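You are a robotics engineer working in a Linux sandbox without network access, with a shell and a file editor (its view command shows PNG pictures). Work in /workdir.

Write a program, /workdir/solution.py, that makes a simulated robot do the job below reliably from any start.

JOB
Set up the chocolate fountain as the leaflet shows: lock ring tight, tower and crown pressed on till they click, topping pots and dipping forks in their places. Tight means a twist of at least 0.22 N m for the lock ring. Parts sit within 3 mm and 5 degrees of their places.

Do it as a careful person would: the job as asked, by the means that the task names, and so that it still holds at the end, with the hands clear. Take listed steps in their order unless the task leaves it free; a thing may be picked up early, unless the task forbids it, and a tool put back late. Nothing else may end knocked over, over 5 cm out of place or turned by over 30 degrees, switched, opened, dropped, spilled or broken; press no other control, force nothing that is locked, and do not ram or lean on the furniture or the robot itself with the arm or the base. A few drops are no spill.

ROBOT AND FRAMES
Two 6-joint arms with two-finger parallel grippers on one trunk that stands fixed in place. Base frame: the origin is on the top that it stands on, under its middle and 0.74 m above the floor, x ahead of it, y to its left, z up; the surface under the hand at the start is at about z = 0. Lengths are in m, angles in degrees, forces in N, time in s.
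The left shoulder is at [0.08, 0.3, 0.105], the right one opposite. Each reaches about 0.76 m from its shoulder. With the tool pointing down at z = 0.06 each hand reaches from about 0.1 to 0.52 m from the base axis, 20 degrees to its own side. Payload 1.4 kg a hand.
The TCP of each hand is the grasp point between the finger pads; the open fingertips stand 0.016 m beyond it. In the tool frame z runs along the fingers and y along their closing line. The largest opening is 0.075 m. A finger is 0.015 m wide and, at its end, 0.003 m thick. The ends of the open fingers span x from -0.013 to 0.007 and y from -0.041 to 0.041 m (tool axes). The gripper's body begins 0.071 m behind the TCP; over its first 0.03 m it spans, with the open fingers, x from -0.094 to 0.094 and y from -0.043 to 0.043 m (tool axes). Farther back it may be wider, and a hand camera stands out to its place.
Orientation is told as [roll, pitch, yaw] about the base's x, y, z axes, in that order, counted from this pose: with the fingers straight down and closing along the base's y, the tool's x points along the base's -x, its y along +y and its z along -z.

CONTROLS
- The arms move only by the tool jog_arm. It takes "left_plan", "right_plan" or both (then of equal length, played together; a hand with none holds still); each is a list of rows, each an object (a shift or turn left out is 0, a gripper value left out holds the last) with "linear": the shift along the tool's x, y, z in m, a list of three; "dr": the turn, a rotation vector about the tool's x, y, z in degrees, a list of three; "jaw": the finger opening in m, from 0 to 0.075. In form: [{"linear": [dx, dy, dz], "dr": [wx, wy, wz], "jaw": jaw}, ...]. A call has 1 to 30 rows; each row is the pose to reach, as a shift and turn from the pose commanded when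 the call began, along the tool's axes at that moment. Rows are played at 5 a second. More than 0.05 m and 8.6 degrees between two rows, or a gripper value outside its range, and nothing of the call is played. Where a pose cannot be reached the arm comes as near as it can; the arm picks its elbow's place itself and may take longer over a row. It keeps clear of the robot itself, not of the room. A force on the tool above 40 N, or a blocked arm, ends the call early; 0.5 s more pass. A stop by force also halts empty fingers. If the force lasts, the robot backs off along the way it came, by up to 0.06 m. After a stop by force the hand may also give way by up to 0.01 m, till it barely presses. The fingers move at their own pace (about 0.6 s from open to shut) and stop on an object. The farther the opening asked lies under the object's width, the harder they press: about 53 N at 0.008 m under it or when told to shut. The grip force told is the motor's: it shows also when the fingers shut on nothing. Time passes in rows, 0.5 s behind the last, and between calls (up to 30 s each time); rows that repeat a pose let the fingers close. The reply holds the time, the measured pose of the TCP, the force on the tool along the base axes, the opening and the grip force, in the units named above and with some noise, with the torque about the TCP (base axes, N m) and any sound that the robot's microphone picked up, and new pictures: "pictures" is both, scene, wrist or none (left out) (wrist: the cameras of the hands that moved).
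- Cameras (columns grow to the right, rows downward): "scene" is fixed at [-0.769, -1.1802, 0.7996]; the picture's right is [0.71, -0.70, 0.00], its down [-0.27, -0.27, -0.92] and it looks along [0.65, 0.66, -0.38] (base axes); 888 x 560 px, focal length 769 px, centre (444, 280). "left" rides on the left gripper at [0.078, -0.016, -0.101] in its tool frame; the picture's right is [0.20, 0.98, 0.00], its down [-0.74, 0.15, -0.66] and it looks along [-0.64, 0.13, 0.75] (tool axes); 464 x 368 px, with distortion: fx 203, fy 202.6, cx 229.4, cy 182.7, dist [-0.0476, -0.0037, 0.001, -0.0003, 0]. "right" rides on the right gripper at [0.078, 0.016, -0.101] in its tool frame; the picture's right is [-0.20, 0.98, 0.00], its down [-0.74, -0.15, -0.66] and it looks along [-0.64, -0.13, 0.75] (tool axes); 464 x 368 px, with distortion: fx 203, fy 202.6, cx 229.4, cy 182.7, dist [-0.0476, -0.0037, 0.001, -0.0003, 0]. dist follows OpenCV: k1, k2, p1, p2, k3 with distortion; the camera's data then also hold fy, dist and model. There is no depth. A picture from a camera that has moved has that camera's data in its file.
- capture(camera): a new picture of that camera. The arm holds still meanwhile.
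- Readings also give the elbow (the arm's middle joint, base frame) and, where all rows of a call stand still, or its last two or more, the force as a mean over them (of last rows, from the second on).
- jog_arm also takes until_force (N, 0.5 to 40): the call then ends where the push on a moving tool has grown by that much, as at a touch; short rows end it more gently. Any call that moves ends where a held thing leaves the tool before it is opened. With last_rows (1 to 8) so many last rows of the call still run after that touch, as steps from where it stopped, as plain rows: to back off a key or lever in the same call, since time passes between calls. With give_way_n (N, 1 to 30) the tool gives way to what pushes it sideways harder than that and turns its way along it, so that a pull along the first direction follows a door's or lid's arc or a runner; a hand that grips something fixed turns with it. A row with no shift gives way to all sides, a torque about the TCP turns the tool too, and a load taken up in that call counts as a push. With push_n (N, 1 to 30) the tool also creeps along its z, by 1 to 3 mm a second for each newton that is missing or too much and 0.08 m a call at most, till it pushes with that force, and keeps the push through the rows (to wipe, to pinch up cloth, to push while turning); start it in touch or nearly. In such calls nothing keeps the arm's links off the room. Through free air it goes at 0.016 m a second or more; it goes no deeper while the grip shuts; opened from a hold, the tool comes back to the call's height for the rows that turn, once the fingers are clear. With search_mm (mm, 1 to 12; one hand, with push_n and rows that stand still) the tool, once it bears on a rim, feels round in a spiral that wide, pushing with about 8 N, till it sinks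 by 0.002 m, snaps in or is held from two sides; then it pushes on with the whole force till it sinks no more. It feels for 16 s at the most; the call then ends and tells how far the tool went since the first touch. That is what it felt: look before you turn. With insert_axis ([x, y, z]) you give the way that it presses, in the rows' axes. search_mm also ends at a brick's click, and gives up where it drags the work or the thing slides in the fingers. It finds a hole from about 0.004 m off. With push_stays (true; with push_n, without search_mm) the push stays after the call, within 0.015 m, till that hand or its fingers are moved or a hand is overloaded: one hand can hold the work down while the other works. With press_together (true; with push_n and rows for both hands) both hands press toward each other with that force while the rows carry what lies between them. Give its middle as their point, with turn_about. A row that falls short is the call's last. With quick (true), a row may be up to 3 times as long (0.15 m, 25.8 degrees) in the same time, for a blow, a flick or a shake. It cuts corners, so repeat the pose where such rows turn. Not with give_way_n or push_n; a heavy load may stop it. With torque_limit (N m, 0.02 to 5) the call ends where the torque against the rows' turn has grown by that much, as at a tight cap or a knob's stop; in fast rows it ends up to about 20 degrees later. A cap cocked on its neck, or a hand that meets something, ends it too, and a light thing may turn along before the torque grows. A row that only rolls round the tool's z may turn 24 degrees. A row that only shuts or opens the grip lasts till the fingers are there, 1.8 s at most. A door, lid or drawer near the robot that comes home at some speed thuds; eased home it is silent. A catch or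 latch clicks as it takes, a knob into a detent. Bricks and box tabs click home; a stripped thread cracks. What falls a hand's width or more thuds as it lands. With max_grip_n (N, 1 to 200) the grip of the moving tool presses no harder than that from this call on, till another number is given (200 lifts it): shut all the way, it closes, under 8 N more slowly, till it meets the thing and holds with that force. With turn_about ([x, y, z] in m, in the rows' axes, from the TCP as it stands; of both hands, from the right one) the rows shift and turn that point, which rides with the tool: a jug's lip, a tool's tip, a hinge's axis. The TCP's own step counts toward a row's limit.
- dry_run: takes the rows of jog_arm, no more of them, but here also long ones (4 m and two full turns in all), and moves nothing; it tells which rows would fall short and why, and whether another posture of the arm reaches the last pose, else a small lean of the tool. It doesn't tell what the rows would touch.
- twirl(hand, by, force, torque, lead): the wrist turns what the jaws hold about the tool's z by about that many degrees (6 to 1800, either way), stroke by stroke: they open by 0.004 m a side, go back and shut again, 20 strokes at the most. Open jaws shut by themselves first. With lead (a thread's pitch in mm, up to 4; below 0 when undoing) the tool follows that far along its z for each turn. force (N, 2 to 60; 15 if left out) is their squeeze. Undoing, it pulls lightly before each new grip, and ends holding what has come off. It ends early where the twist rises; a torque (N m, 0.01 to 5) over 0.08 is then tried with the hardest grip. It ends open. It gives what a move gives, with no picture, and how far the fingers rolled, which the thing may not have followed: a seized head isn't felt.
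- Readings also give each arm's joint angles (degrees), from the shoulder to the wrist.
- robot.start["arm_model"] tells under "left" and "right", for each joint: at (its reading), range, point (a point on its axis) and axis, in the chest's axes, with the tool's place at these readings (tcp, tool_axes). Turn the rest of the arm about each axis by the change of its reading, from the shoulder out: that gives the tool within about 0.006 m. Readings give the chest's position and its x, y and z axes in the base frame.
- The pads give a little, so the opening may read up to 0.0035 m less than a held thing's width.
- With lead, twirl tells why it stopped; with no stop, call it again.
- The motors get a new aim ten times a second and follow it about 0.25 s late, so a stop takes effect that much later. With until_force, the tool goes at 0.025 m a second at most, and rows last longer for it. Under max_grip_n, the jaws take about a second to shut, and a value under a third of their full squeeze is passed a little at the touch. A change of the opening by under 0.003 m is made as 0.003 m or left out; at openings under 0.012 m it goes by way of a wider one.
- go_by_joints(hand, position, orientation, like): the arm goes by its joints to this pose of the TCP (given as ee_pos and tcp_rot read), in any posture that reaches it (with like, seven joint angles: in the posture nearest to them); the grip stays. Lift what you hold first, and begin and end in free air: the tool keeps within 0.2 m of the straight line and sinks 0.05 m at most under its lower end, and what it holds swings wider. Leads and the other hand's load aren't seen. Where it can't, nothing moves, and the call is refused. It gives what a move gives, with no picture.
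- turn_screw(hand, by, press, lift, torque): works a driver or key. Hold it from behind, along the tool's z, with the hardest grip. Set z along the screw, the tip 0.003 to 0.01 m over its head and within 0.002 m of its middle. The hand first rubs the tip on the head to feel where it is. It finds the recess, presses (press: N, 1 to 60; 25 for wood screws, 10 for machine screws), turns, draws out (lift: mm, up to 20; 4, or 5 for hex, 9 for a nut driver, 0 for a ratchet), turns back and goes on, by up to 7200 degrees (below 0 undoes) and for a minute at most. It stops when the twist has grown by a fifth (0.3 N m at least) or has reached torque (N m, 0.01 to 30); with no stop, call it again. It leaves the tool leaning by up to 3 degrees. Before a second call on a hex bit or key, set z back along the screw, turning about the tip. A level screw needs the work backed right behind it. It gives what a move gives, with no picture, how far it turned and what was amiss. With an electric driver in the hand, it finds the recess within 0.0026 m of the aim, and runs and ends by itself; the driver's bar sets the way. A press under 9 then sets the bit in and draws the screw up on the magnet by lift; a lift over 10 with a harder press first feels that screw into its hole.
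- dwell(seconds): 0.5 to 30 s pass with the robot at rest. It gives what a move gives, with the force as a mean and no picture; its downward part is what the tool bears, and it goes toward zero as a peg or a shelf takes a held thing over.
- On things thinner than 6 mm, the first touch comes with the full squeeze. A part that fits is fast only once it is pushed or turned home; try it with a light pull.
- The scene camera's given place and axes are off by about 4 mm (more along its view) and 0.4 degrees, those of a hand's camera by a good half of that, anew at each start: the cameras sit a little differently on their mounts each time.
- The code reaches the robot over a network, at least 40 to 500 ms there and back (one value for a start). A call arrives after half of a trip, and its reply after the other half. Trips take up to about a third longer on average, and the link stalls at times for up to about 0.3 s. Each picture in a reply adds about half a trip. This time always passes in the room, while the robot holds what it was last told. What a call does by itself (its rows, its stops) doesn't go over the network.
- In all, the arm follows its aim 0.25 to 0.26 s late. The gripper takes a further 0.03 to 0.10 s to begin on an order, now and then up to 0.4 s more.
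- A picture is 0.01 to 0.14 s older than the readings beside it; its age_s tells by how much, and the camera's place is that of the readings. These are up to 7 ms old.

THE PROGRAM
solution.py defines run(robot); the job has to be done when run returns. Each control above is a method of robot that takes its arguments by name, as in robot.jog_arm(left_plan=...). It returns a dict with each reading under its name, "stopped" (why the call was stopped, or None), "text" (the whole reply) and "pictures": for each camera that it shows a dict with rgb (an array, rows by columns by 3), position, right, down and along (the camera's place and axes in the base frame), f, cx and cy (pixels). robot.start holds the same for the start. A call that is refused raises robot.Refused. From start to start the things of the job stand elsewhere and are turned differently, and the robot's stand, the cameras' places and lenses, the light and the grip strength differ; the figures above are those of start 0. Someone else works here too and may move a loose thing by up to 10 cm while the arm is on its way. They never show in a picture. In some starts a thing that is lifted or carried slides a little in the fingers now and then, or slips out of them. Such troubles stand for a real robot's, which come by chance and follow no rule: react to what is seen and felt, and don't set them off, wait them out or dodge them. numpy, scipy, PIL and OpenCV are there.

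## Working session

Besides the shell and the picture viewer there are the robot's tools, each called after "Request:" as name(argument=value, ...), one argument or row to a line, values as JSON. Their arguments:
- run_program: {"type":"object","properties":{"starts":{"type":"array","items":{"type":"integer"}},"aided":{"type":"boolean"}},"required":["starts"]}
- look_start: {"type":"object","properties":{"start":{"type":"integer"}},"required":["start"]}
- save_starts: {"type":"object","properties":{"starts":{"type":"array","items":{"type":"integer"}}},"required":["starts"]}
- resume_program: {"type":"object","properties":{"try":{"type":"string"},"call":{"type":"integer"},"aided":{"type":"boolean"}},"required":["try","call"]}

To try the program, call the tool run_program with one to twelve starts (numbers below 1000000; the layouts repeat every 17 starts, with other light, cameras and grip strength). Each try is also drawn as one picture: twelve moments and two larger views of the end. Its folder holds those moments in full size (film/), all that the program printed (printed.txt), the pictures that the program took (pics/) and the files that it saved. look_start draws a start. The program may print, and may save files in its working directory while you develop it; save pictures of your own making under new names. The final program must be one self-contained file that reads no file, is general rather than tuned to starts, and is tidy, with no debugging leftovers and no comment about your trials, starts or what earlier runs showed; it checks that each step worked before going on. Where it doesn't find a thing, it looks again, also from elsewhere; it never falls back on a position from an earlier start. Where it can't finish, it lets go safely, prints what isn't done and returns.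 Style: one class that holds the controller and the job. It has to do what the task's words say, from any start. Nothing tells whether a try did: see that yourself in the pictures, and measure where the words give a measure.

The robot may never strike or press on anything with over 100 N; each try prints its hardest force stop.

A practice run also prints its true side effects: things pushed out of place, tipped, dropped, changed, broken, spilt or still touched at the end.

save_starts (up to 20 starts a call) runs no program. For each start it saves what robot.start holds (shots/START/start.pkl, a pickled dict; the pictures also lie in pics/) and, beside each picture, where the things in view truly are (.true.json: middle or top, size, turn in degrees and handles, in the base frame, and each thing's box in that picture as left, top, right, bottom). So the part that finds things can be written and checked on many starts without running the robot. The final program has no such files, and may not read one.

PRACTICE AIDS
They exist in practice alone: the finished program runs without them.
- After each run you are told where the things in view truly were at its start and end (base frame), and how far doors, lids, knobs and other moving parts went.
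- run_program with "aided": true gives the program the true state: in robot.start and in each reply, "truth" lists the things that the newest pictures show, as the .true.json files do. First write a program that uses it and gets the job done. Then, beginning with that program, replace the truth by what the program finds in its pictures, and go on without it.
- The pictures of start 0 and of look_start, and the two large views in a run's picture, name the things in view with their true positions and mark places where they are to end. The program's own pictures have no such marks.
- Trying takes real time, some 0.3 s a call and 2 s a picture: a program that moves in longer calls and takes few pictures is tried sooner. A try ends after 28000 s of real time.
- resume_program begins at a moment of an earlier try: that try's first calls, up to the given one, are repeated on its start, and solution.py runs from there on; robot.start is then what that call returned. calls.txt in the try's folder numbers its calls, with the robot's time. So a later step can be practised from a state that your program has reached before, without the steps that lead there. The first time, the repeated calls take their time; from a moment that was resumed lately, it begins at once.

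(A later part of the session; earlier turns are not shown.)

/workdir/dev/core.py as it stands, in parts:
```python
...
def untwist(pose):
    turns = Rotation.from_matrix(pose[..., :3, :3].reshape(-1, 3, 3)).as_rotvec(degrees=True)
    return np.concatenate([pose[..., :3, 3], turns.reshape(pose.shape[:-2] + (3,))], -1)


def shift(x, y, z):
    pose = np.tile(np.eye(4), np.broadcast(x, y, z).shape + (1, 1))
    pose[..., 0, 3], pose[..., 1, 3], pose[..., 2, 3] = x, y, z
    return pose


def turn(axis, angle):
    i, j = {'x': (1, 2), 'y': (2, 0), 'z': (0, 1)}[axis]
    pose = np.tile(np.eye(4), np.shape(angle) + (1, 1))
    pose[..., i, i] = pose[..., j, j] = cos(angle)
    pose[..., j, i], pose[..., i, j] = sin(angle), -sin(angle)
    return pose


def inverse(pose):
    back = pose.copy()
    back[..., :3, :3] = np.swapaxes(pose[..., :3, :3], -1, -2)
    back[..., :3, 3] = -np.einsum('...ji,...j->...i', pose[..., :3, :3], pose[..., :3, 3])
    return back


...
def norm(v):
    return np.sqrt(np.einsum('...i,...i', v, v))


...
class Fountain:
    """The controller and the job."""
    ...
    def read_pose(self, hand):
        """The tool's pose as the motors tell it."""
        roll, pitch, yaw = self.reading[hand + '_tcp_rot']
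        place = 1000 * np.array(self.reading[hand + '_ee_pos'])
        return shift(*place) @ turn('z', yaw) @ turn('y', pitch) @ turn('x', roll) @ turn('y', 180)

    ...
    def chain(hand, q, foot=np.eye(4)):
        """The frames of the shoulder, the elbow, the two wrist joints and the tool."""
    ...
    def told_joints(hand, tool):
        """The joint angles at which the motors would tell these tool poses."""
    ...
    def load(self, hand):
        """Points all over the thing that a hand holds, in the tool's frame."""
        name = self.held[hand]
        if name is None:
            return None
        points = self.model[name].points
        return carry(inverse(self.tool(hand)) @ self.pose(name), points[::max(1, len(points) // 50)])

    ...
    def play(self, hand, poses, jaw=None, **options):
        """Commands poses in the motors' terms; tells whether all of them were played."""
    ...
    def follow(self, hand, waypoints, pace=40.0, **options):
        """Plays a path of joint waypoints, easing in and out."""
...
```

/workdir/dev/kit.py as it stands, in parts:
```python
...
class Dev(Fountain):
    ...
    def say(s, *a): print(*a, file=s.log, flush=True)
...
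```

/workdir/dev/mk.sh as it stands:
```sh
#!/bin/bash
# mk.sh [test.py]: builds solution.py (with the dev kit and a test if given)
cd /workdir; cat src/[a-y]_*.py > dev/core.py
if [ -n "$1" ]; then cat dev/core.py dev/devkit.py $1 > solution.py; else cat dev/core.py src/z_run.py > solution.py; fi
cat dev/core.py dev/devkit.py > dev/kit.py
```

```bash
cd /workdir && cut -c1-900 runs/014_start0/dev.txt | head -8; cat > dev/t11.py <<'E'
import pickle,numpy as np,cv2
np.set_printoptions(precision=2, suppress=True, linewidth=200)
W=np.full((4*240,6*240,3),255,np.uint8)
for i,r in enumerate(('014_start0','014_start18')):
    R=pickle.load(open(f'/workdir/runs/{r}/fr.pkl','rb'))
    for k,h in enumerate(('left','right')):
        A=np.array([x[1] for x in R if x[0]==h]); Q=np.array([x[2] for x in R if x[0]==h]); Q2=np.array([x[3] for x in R if x[0]==h])
        print(r,h,'creep',abs(Q2-Q)[9::10].max(0), 'lag range',(A-Q).min(0),(A-Q).max(0))
        for j in range(6):
            ox,oy=j*240+120,(2*i+k)*240+120
            cv2.line(W,(ox-110,oy),(ox+110,oy),(200,200,200));cv2.line(W,(ox,oy-110),(ox,oy+110),(200,200,200))
            for n in range(1,len(A)):
                cv2.circle(W,(int(ox+50*(A[n,j]-Q2[n-1,j])),int(oy-50*(Q[n,j]-Q2[n-1,j]))),2,(255,0,0) if n<50 else (0,0,255),-1)
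cv2.imwrite('/workdir/v/a.png',W)
E
python dev/t11.py
```

```text
left [50.23 -8.08 98.82 58.24 90.11  0.2 ] True
{'stopped': None, 'text': 'time_s: 0.0\nleft_ee_pos: [0.3976, 0.297, 0.1186]\nleft_tcp_rot: [-0.2, 1.2, 0.0]\nleft_force: [0.3, 0.1, -0.6]\nleft_moment: [-0.01, 0.0, -0.01]\nleft_finger_gap: 0.075\nleft_gripper_force: 0.1\nleft_joint angles: [0.4, 25.8, 0.0, 74.5, 80.9, 89.8, 0.3]\nleft_elbow: [0.1952, 0.2992, 0.3429]\nright_ee_pos: [0.3959, -0.2969, 0.1224]\nright_tcp_rot: [0.3, 2.1, 0.1]\nright_force: [0.3, -0.8, 0.4]\nright_moment: [-0.01, 0.03, 0.0]\nright_finger_gap: 0.075\nright_gripper_force: 0.0\nright_joint angles: [0.4, 26.3, 0.0, 73.0, 82.7, 89.7, 0.3]\nright_elbow: [0.1972, -0.2991, 0.3421]\nchest position: [-0.0001, 0.0001, 0.1049]\nchest axes: [[1.0, 0.0, 0.0], [0.0, 1.0, 0.0], [0.0, 0.0, 1.0]]', 'time_s': 0.0, 'left_ee_pos': [0.2637, 0.0566, 0.1961], 'left_tcp_rot': [0.1, -31.0, -50.1], 'left_force': [-1.2, -1.6, 0.3], 'left_moment': [-0.01, 0.0, -0.01], 'left_finger_gap':
        [130, 118, 108],
        [130, 119, 109],
        ...,
        [220, 215, 211],
        [221, 214, 209],
        [225, 218, 212]],
014_start0 left creep [0.07 0.05 0.13 0.18 0.04 0.06] lag range [-0.27 -0.51 -0.56 -0.33 -0.44 -0.3 ] [0.29 0.34 0.32 0.49 0.42 0.35]
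014_start0 right creep [0.04 0.03 0.05 0.02 0.11 0.08] lag range [-0.38 -0.66 -0.55 -0.41 -0.53 -0.38] [0.29 0.31 0.53 0.43 0.33 0.4 ]
014_start18 left creep [0.11 0.01 0.06 0.11 0.1  0.1 ] lag range [-0.24 -0.4  -0.7  -0.54 -0.38 -0.38] [0.3  0.6  0.38 0.38 0.43 0.43]
014_start18 right creep [0.08 0.08 0.09 0.11 0.15 0.06] lag range [-0.35 -0.57 -0.66 -0.5  -0.33 -0.33] [0.42 0.33 0.51 0.68 0.5  0.34]
```

View /workdir/v/a.png

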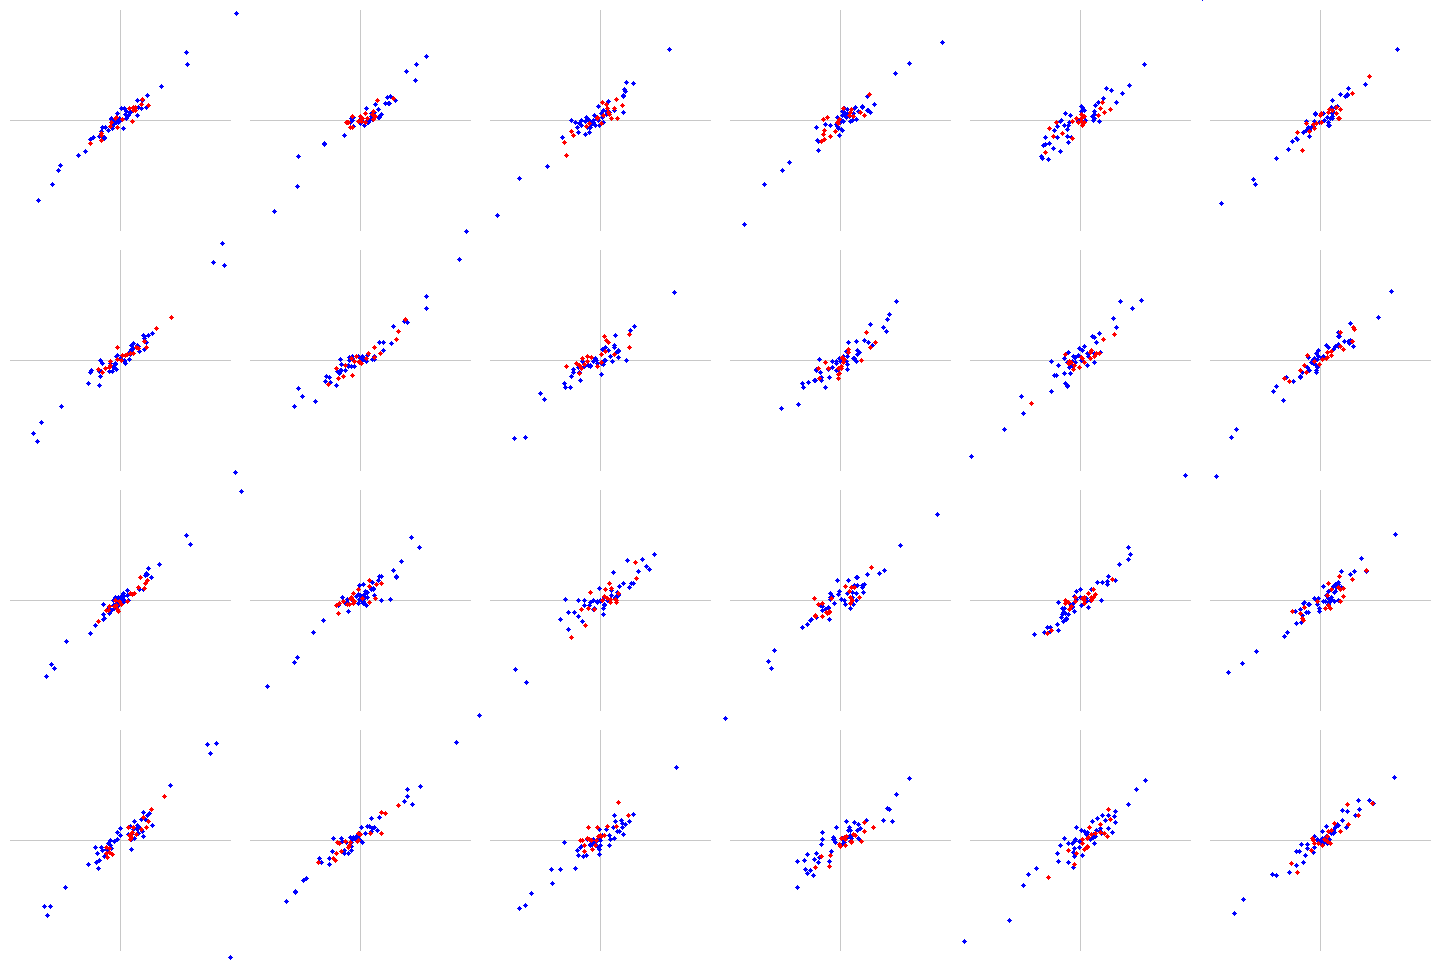

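```bash
cd /workdir && cat > dev/t11.py <<'E'
import pickle,numpy as np,cv2
from scipy.optimize import least_squares
np.set_printoptions(precision=2, suppress=True, linewidth=200)
for i,r in enumerate(('014_start0','014_start18')):
    R=pickle.load(open(f'/workdir/runs/{r}/fr.pkl','rb'))
    for k,h in enumerate(('left','right')):
        A=np.array([x[1] for x in R if x[0]==h]); Q=np.array([x[2] for x in R if x[0]==h]); J=np.array([x[4] for x in R if x[0]==h])[:,[0,1,3,4,5,6]]
        print(r,h,'pose-vs-joint', (Q-J).mean(0),(Q-J).std(0))
        for mode in (0,1):
          out=[]
          for j in range(6):
            def res(p):
                c,al,b=p; z=0; e=[]
                for n in range(1,len(A)):
                    dA=A[n,j]-A[n-1,j]
                    if mode==0: z=np.clip(z+al*dA,-b,b)
                    else: z=np.sign(dA)*b+(z-np.sign(dA)*b)*np.exp(-al*abs(dA)/b)
                    e.append(A[n,j]-Q[n,j]-c-z)
                return np.array(e[3:])
            s=least_squares(res,[0,.5,.3]); out.append(np.r_[s.x,s.fun.std()])
          print(mode,*out)
E
python dev/t11.py
```

```text
014_start0 left pose-vs-joint [-0.01  0.   -0.03  0.03 -0.   -0.  ] [0.04 0.05 0.05 0.05 0.05 0.04]
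0 [0.01 1.17 0.1  0.1 ] [0.01 0.91 0.13 0.13] [-0.14  0.45  0.14  0.14] [0.06 0.19 0.11 0.16] [0.02 0.95 0.14 0.17] [0.01 0.29 0.13 0.11]
1 [0.   0.99 0.11 0.1 ] [0.02 1.07 0.14 0.13] [-0.13  0.6   0.15  0.14] [0.06 1.27 0.12 0.14] [0.02 0.93 0.17 0.17] [0.01 0.34 0.15 0.11]
014_start0 right pose-vs-joint [ 0.   -0.01 -0.02  0.04 -0.    0.  ] [0.05 0.04 0.05 0.05 0.06 0.04]
0 [-0.05  0.54  0.15  0.1 ] [-0.03  0.7   0.19  0.13] [-0.06  1.19  0.15  0.17] [0.07 0.51 0.13 0.16] [-0.06  0.22  0.11  0.16] [-0.06  0.34  0.13  0.14]
1 [-0.04  0.46  0.2   0.09] [-0.03  0.75  0.22  0.12] [-0.07  1.13  0.17  0.17] [0.07 0.7  0.14 0.15] [-0.05  0.57  0.1   0.16] [-0.05  0.44  0.16  0.13]
014_start18 left pose-vs-joint [-0.01 -0.   -0.03  0.03 -0.02 -0.01] [0.05 0.04 0.06 0.06 0.05 0.04]
0 [0.03 0.21 0.08 0.09] [-0.09  0.45  0.1   0.18] [0.02 0.16 0.13 0.21] [ 0.38  0.12 -0.42  0.21] [0.02 0.19 0.11 0.12] [0.01 0.81 0.15 0.13]
1 [0.04 0.29 0.09 0.09] [-0.08  0.49  0.11  0.18] [0.02 0.75 0.15 0.19] [-0.04  1.38  0.14  0.17] [0.03 0.58 0.12 0.11] [0.01 0.71 0.18 0.13]
014_start18 right pose-vs-joint [ 0.01 -0.   -0.03  0.03  0.01  0.01] [0.04 0.04 0.06 0.05 0.06 0.04]
0 [0.02 0.47 0.09 0.14] [-0.11  0.61  0.13  0.13] [-0.06  1.42  0.1   0.17] [0.09 0.65 0.17 0.17] [0.06 0.28 0.14 0.17] [-0.    0.29  0.12  0.13]
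1 [0.02 5.72 0.08 0.14] [-0.11  0.56  0.15  0.13] [-0.07  0.72  0.13  0.17] [0.09 0.72 0.19 0.17] [0.07 0.18 0.32 0.17] [0.01 0.18 0.26 0.13]
scipy/optimize/_lsq/trf.py:527: RuntimeWarning: overflow encountered in dot
  cost_new = 0.5 * np.dot(f_new, f_new)
```

```bash
cd /workdir/dev && cat > t11.py <<'E'
from off import *
W=np.full((12*80,1440,3),255,np.uint8)
for i,r in enumerate(('014_start0','014_start18')):
    R=pickle.load(open(f'/workdir/runs/{r}/fr.pkl','rb'))
    for k,h in enumerate(('left','right')):
        A=np.array([x[1] for x in R if x[0]==h]); Q=np.array([x[2] for x in R if x[0]==h])
        E=untwist(inverse(Fountain.chain(h,A)[-1])@Fountain.chain(h,Q)[-1]); print(E.mean(0),E.std(0))
        L=A-Q; L=L-L.mean(0); print('autocorr',[(L[n:]*L[:-n]).mean(0)/L.var(0) for n in (1,2,4)])
        for j in range(6):
            oy=(6*i+j)*80+40; x=k*720+10*np.arange(len(A))
            cv2.line(W,(k*720,oy),(k*720+700,oy),(200,200,200))
            cv2.polylines(W,[np.int32(np.c_[x,oy-60*(A-Q)[:,j]])],False,(0,0,255),1,cv2.LINE_AA)
            cv2.polylines(W,[np.int32(np.c_[x,oy-15*(A-A.mean(0))[:,j]])],False,(255,120,0),1,cv2.LINE_AA)
cv2.imwrite('/workdir/v/a.png',W)
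E
python t11.py
```

```text
[ 0.19 -0.03  0.14  0.01 -0.02  0.04] [0.81 0.59 0.96 0.18 0.23 0.15]
autocorr [array([ 0.13,  0.01,  0.18, -0.07,  0.24,  0.29]), array([ 0.03, -0.06, -0.07, -0.03,  0.12,  0.05]), array([-0.06, -0.14, -0.03, -0.22, -0.03,  0.05])]
[0.24 0.03 0.4  0.03 0.04 0.01] [1.1  0.74 0.96 0.14 0.25 0.2 ]
autocorr [array([0.38, 0.15, 0.39, 0.19, 0.18, 0.17]), array([ 0.01, -0.18, -0.06, -0.2 ,  0.06, -0.03]), array([ 0.18,  0.09,  0.16,  0.14, -0.1 , -0.23])]
[-0.05  0.2   0.08  0.01  0.04  0.01] [0.95 0.59 0.92 0.14 0.22 0.19]
autocorr [array([0.07, 0.43, 0.51, 0.36, 0.26, 0.25]), array([0.07, 0.25, 0.32, 0.09, 0.25, 0.23]), array([-0.02,  0.04,  0.23, -0.07, -0.  ,  0.13])]
[ 0.34  0.06  0.83 -0.08  0.11 -0.  ] [1.04 0.79 0.9  0.16 0.23 0.17]
autocorr [array([0.46, 0.25, 0.41, 0.27, 0.24, 0.18]), array([ 0.34, -0.08,  0.05,  0.06,  0.06, -0.02]), array([ 0.3 , -0.12, -0.14,  0.09,  0.28,  0.07])]
```

View /workdir/v/a.png

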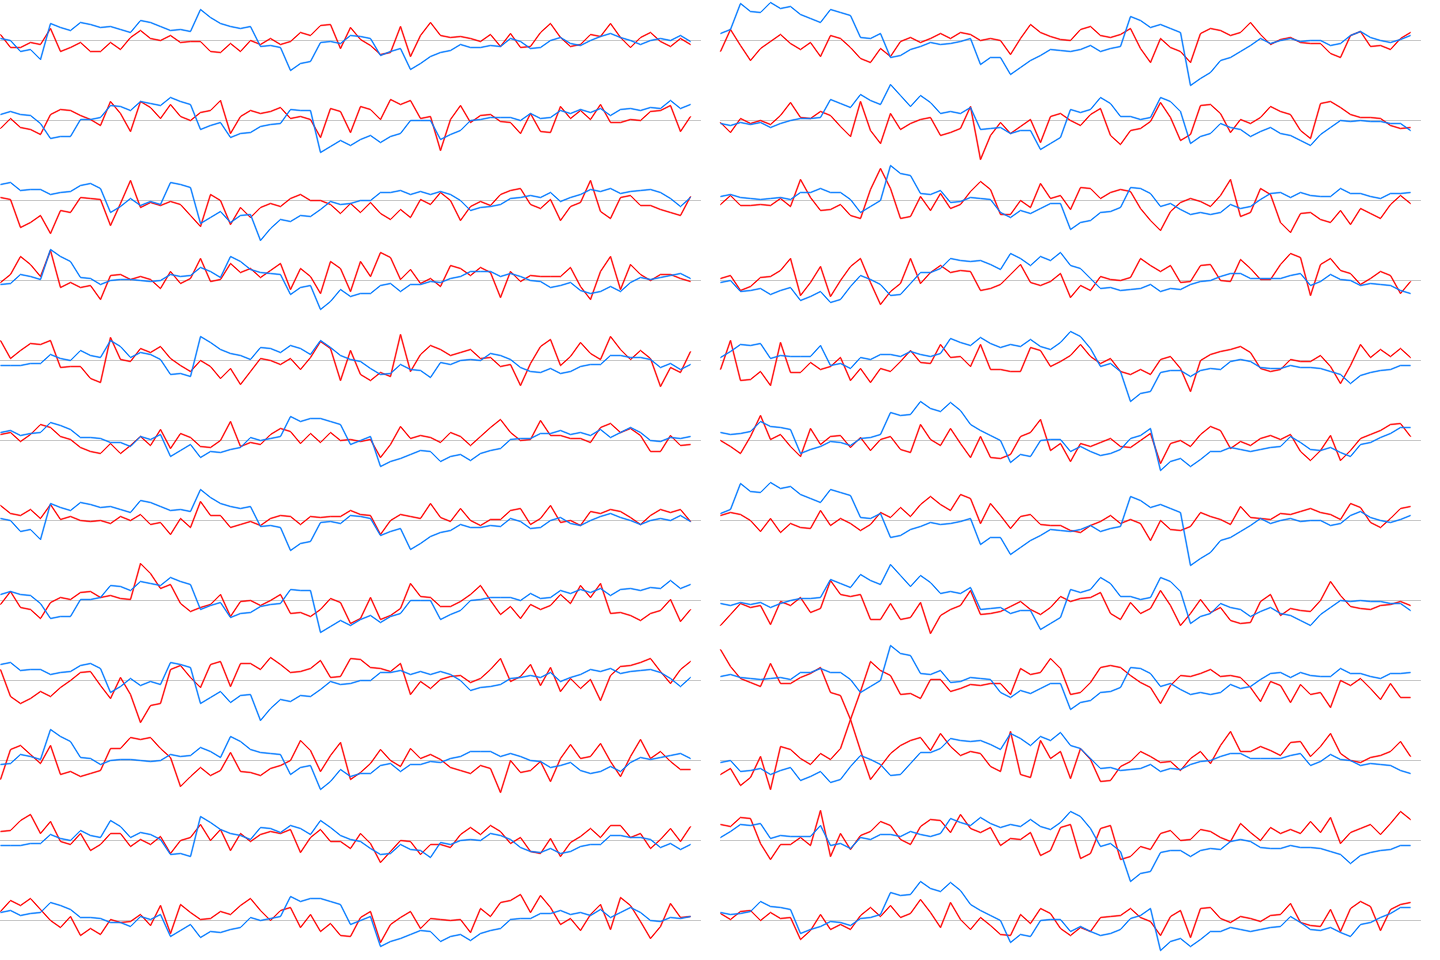

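```bash
cd /workdir && cat > dev/x4.py <<'E'
def run(robot):
    d = Dev(robot)
    d.floor = 60; rng = np.random.default_rng(1); hand = 'left'
    P = shift(260, 60, 190) @ turn('z', -50) @ turn('y', -30) @ turn('y', 180)
    d.follow(hand, [d.told_joints(hand, P)])
    def err(T): R = d.read_pose(hand); return np.r_[R[:3, 3] - T[:3, 3], norm(untwist(inverse(T) @ R)[3:])]
    def go(T, n=1, **k): d.play(hand, [T] * n, **k); return err(T)
    d.say('zero', *[go(P) for k in range(6)])
    for s in (0.3, 1):
        d.say('x', s, *[go(shift(s * k, 0, 0) @ P) for k in (1, 2, 3, 4, 3, 2, 1, 0)])
        d.say('y', s, *[go(shift(0, s * k, 0) @ P) for k in (1, 2, 3, 4, 3, 2, 1, 0)])
    d.say('z', *[go(shift(0, 0, 3 * k) @ P) for k in (1, 2, 3, 2, 1, 0, -1, -2, -3, -4, -5)])
    for g in (1, 0.6):
      for k in range(4):
        G = shift(*rng.normal(size=3) * 8) @ P; T = G; out = []
        for i in range(6):
            d.play(hand, [T]); e = err(G); out.append(norm(e[:3])); T = shift(*-g * e[:3]) @ T
        d.say('loop', g, np.array(out))
    P = shift(395, 240, 60) @ turn('y', 180)
    d.follow(hand, [d.told_joints(hand, shift(0, 0, 100) @ P), d.told_joints(hand, P)], jaw=0)
    for z in (20, 25, 30, 33, 36, 39, 42, 45, 48, 51, 54, 57):
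        e = go(shift(0, 0, -z) @ P); d.say(60 - z, e, d.reading['left_force'])
        if d.reading['left_force'][2] > 25: break
    go(shift(0, 0, -20) @ P)
E
dev/mk.sh dev/x4.py
```

```text
(no output)
```

Request:
run_program(
  starts=[0],
  aided=true,
)

```text
start 0: the program ran to its end; ended at 124 s after 112 calls; force stops 0; side effects: none; picture: runs/015_start0/film.png
truly, at the start (base frame, m): fountain base middle [0.227, 0.022, 0.06], turned -105.0 degrees; fountain basin middle [0.277, 0.324, 0.023], turned 47.0 degrees; auger middle [0.41, -0.105, 0.07], turned -90.0 degrees; large tier middle [0.295, -0.225, 0.023], turned -90.0 degrees; medium tier middle [0.34, -0.346, 0.022], turned -90.0 degrees; small tier middle [0.405, -0.267, 0.021], turned -90.0 degrees; pink topping pot middle [0.483, 0.308, 0.024], turned -54.0 degrees; white topping pot middle [0.523, 0.441, 0.022], turned 40.0 degrees; red dipping fork middle [0.482, -0.372, 0.066], turned -90.0 degrees; teal dipping fork middle [0.482, -0.288, 0.066], turned -90.0 degrees; yellow dipping fork middle [0.482, -0.33, 0.066], turned -90.0 degrees; lock ring middle [0.47, 0.173, 0.019], turned -101.0 degrees; fountain tower middle [0.458, -0.152, 0.029], turned 97.0 degrees; fountain crown middle [0.438, 0.049, 0.019], turned 37.0 degrees; fork holder middle [0.482, -0.33, 0.023], turned 0.0 degrees; pink t-shirt middle [0.316, -0.529, 0.032], its own corners (two of the hem, then the upper outer ends) [[0.32, -0.608, 0.001], [0.312, -0.536, 0.001], [0.414, -0.48, 0.001], [0.239, -0.584, 0.001]], the middle of its top edge [0.338, -0.445, 0.005], 20% lying open
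truly, at the end (base frame, m): fountain base middle [0.227, 0.022, 0.06], turned -105.0 degrees; fountain basin middle [0.277, 0.324, 0.023], turned 47.0 degrees; auger middle [0.408, -0.105, 0.07], turned -90.0 degrees; large tier middle [0.295, -0.225, 0.023], turned -90.0 degrees; medium tier middle [0.34, -0.346, 0.022], turned -90.0 degrees; small tier middle [0.405, -0.267, 0.021], turned -90.0 degrees; pink topping pot middle [0.483, 0.308, 0.024], turned -54.0 degrees; white topping pot middle [0.523, 0.441, 0.022], turned 40.0 degrees; red dipping fork middle [0.482, -0.372, 0.066], turned -90.0 degrees; teal dipping fork middle [0.482, -0.288, 0.066], turned -90.0 degrees; yellow dipping fork middle [0.482, -0.33, 0.066], turned -90.0 degrees; lock ring middle [0.47, 0.173, 0.019], turned -101.0 degrees; fountain tower middle [0.437, -0.153, 0.029], turned 178.0 degrees; fountain crown middle [0.438, 0.049, 0.019], turned 37.0 degrees; fork holder middle [0.482, -0.33, 0.023], turned 0.0 degrees; fountain board middle [0.345, 0.03, 0.012], turned -90.0 degrees
```

```bash
cd /workdir && cat runs/015_start0/dev.txt | sed 's/  */ /g'
```

```text
zero [ 0.4 -0.4 -0.4 0.2] [ 0.4 -0.4 -0.4 0.2] [ 0.4 -0.4 -0.4 0.2] [ 0.4 -0.4 -0.4 0.2] [ 0.4 -0.4 -0.4 0.2] [ 0.4 -0.4 -0.4 0.2]
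x 0.3 [-0. -0.4 -0.5 0.2] [-0.2 -0.3 -0.4 0.2] [-0.5 -0.3 -0.4 0.2] [-0.6 -0.2 -0.3 0.14] [-0.2 -0.2 -0.4 0.14] [ 0.1 -0.2 -0.4 0.14] [ 0.4 -0.2 -0.4 0.14] [ 0.5 -0.1 0.1 0.1]
y 0.3 [ 0.4 0. -0.1 0.17] [ 0.4 -0.3 -0.1 0.17] [ 0.4 -0.6 -0.1 0.17] [ 0.4 -0.9 -0.1 0.17] [ 0.4 -0.6 -0.2 0.17] [ 0.4 -0.3 -0.2 0.1] [ 0.4 0. -0.2 0.1] [ 0.3 0.3 -0.2 0.1]
x 1 [-0.2 0.7 -0.2 0.14] [-0.8 0.6 -0.2 0. ] [-1.2 1.1 -0.2 0. ] [-0.8 0.8 0. 0.1] [-0.1 0.6 0. 0. ] [0.5 0.5 0.1 0. ] [1. 0.3 0.1 0. ] [ 1.1 -0.4 0. 0.17]
y 1 [ 0.9 -0.2 0. 0.14] [ 1. -0.2 -0.1 0.14] [ 0.4 -0.4 0.2 0.14] [ 0.6 -0.6 0.1 0.22] [-0.2 -0.5 0.2 0.22] [-0.4 0.1 0.3 0.26] [-0.3 0.7 -0.1 0.14] [-0.7 1.3 -0.4 0.1]
z [-0.1 0.2 -0.4 0.28] [-0.3 0.4 -0.6 0.36] [ 0.3 -0.1 0. 0.28] [ 0. -0.2 1.1 0.22] [-0.1 0.2 -0.1 0.28] [-0.3 0.3 0. 0.28] [-0.2 0.2 -0.5 0.36] [-0.6 0.6 -0.3 0.36] [-0.1 0. -0.3 0.28] [ 0.3 0.5 -0.9 0.35] [-0.3 0.3 -0.7 0.36]
loop 1 [2.72 2. 0.97 0.56 0.84 0.61]
loop 1 [1.45 0.82 1.11 0.81 0.97 0.43]
loop 1 [2.6 2.23 0.99 0.68 0.34 1.01]
loop 1 [1.7 0.45 0.67 0.83 0.84 0.64]
loop 0.6 [0.5 0.59 0.63 0.58 0.26 0.26]
loop 0.6 [1.64 0.94 0.74 0.81 0.59 0.69]
loop 0.6 [2.08 1.22 1.11 1.02 1. 1.16]
loop 0.6 [1.31 1.41 0.8 0.8 0.72 0.55]
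40 [ 0.6 -0.4 2.7 0.3] [0.3, -0.3, 0.8]
35 [ 0.7 -0.5 2.8 0.3] [0.1, 0.6, 0.2]
30 [ 0.2 -0.5 2.5 0.3] [-1.3, 0.7, 0.5]
27 [ 0.7 -0.4 2.5 0.3] [0.6, -0.1, 1.1]
24 [ 1.6 -0.7 2.9 0.37] [-0.4, 0.0, 0.5]
21 [ 1.1 -0.4 3.1 0.3] [0.4, -0.4, 2.3]
18 [ 1.1 -0.4 6.1 0.3] [-0.1, -0.7, 3.4]
15 [ 1.1 -0.5 8.9 0.3] [1.7, 0.0, 5.9]
12 [ 1.1 -0.5 11.9 0.3] [2.0, 0.4, 6.6]
9 [ 1.1 -0.5 14.7 0.3] [3.1, -0.7, 10.2]
6 [ 1.1 -0.5 17.7 0.3] [2.7, -1.2, 11.1]
3 [ 1. -0.5 20.6 0.46] [2.7, 0.3, 12.9]
```

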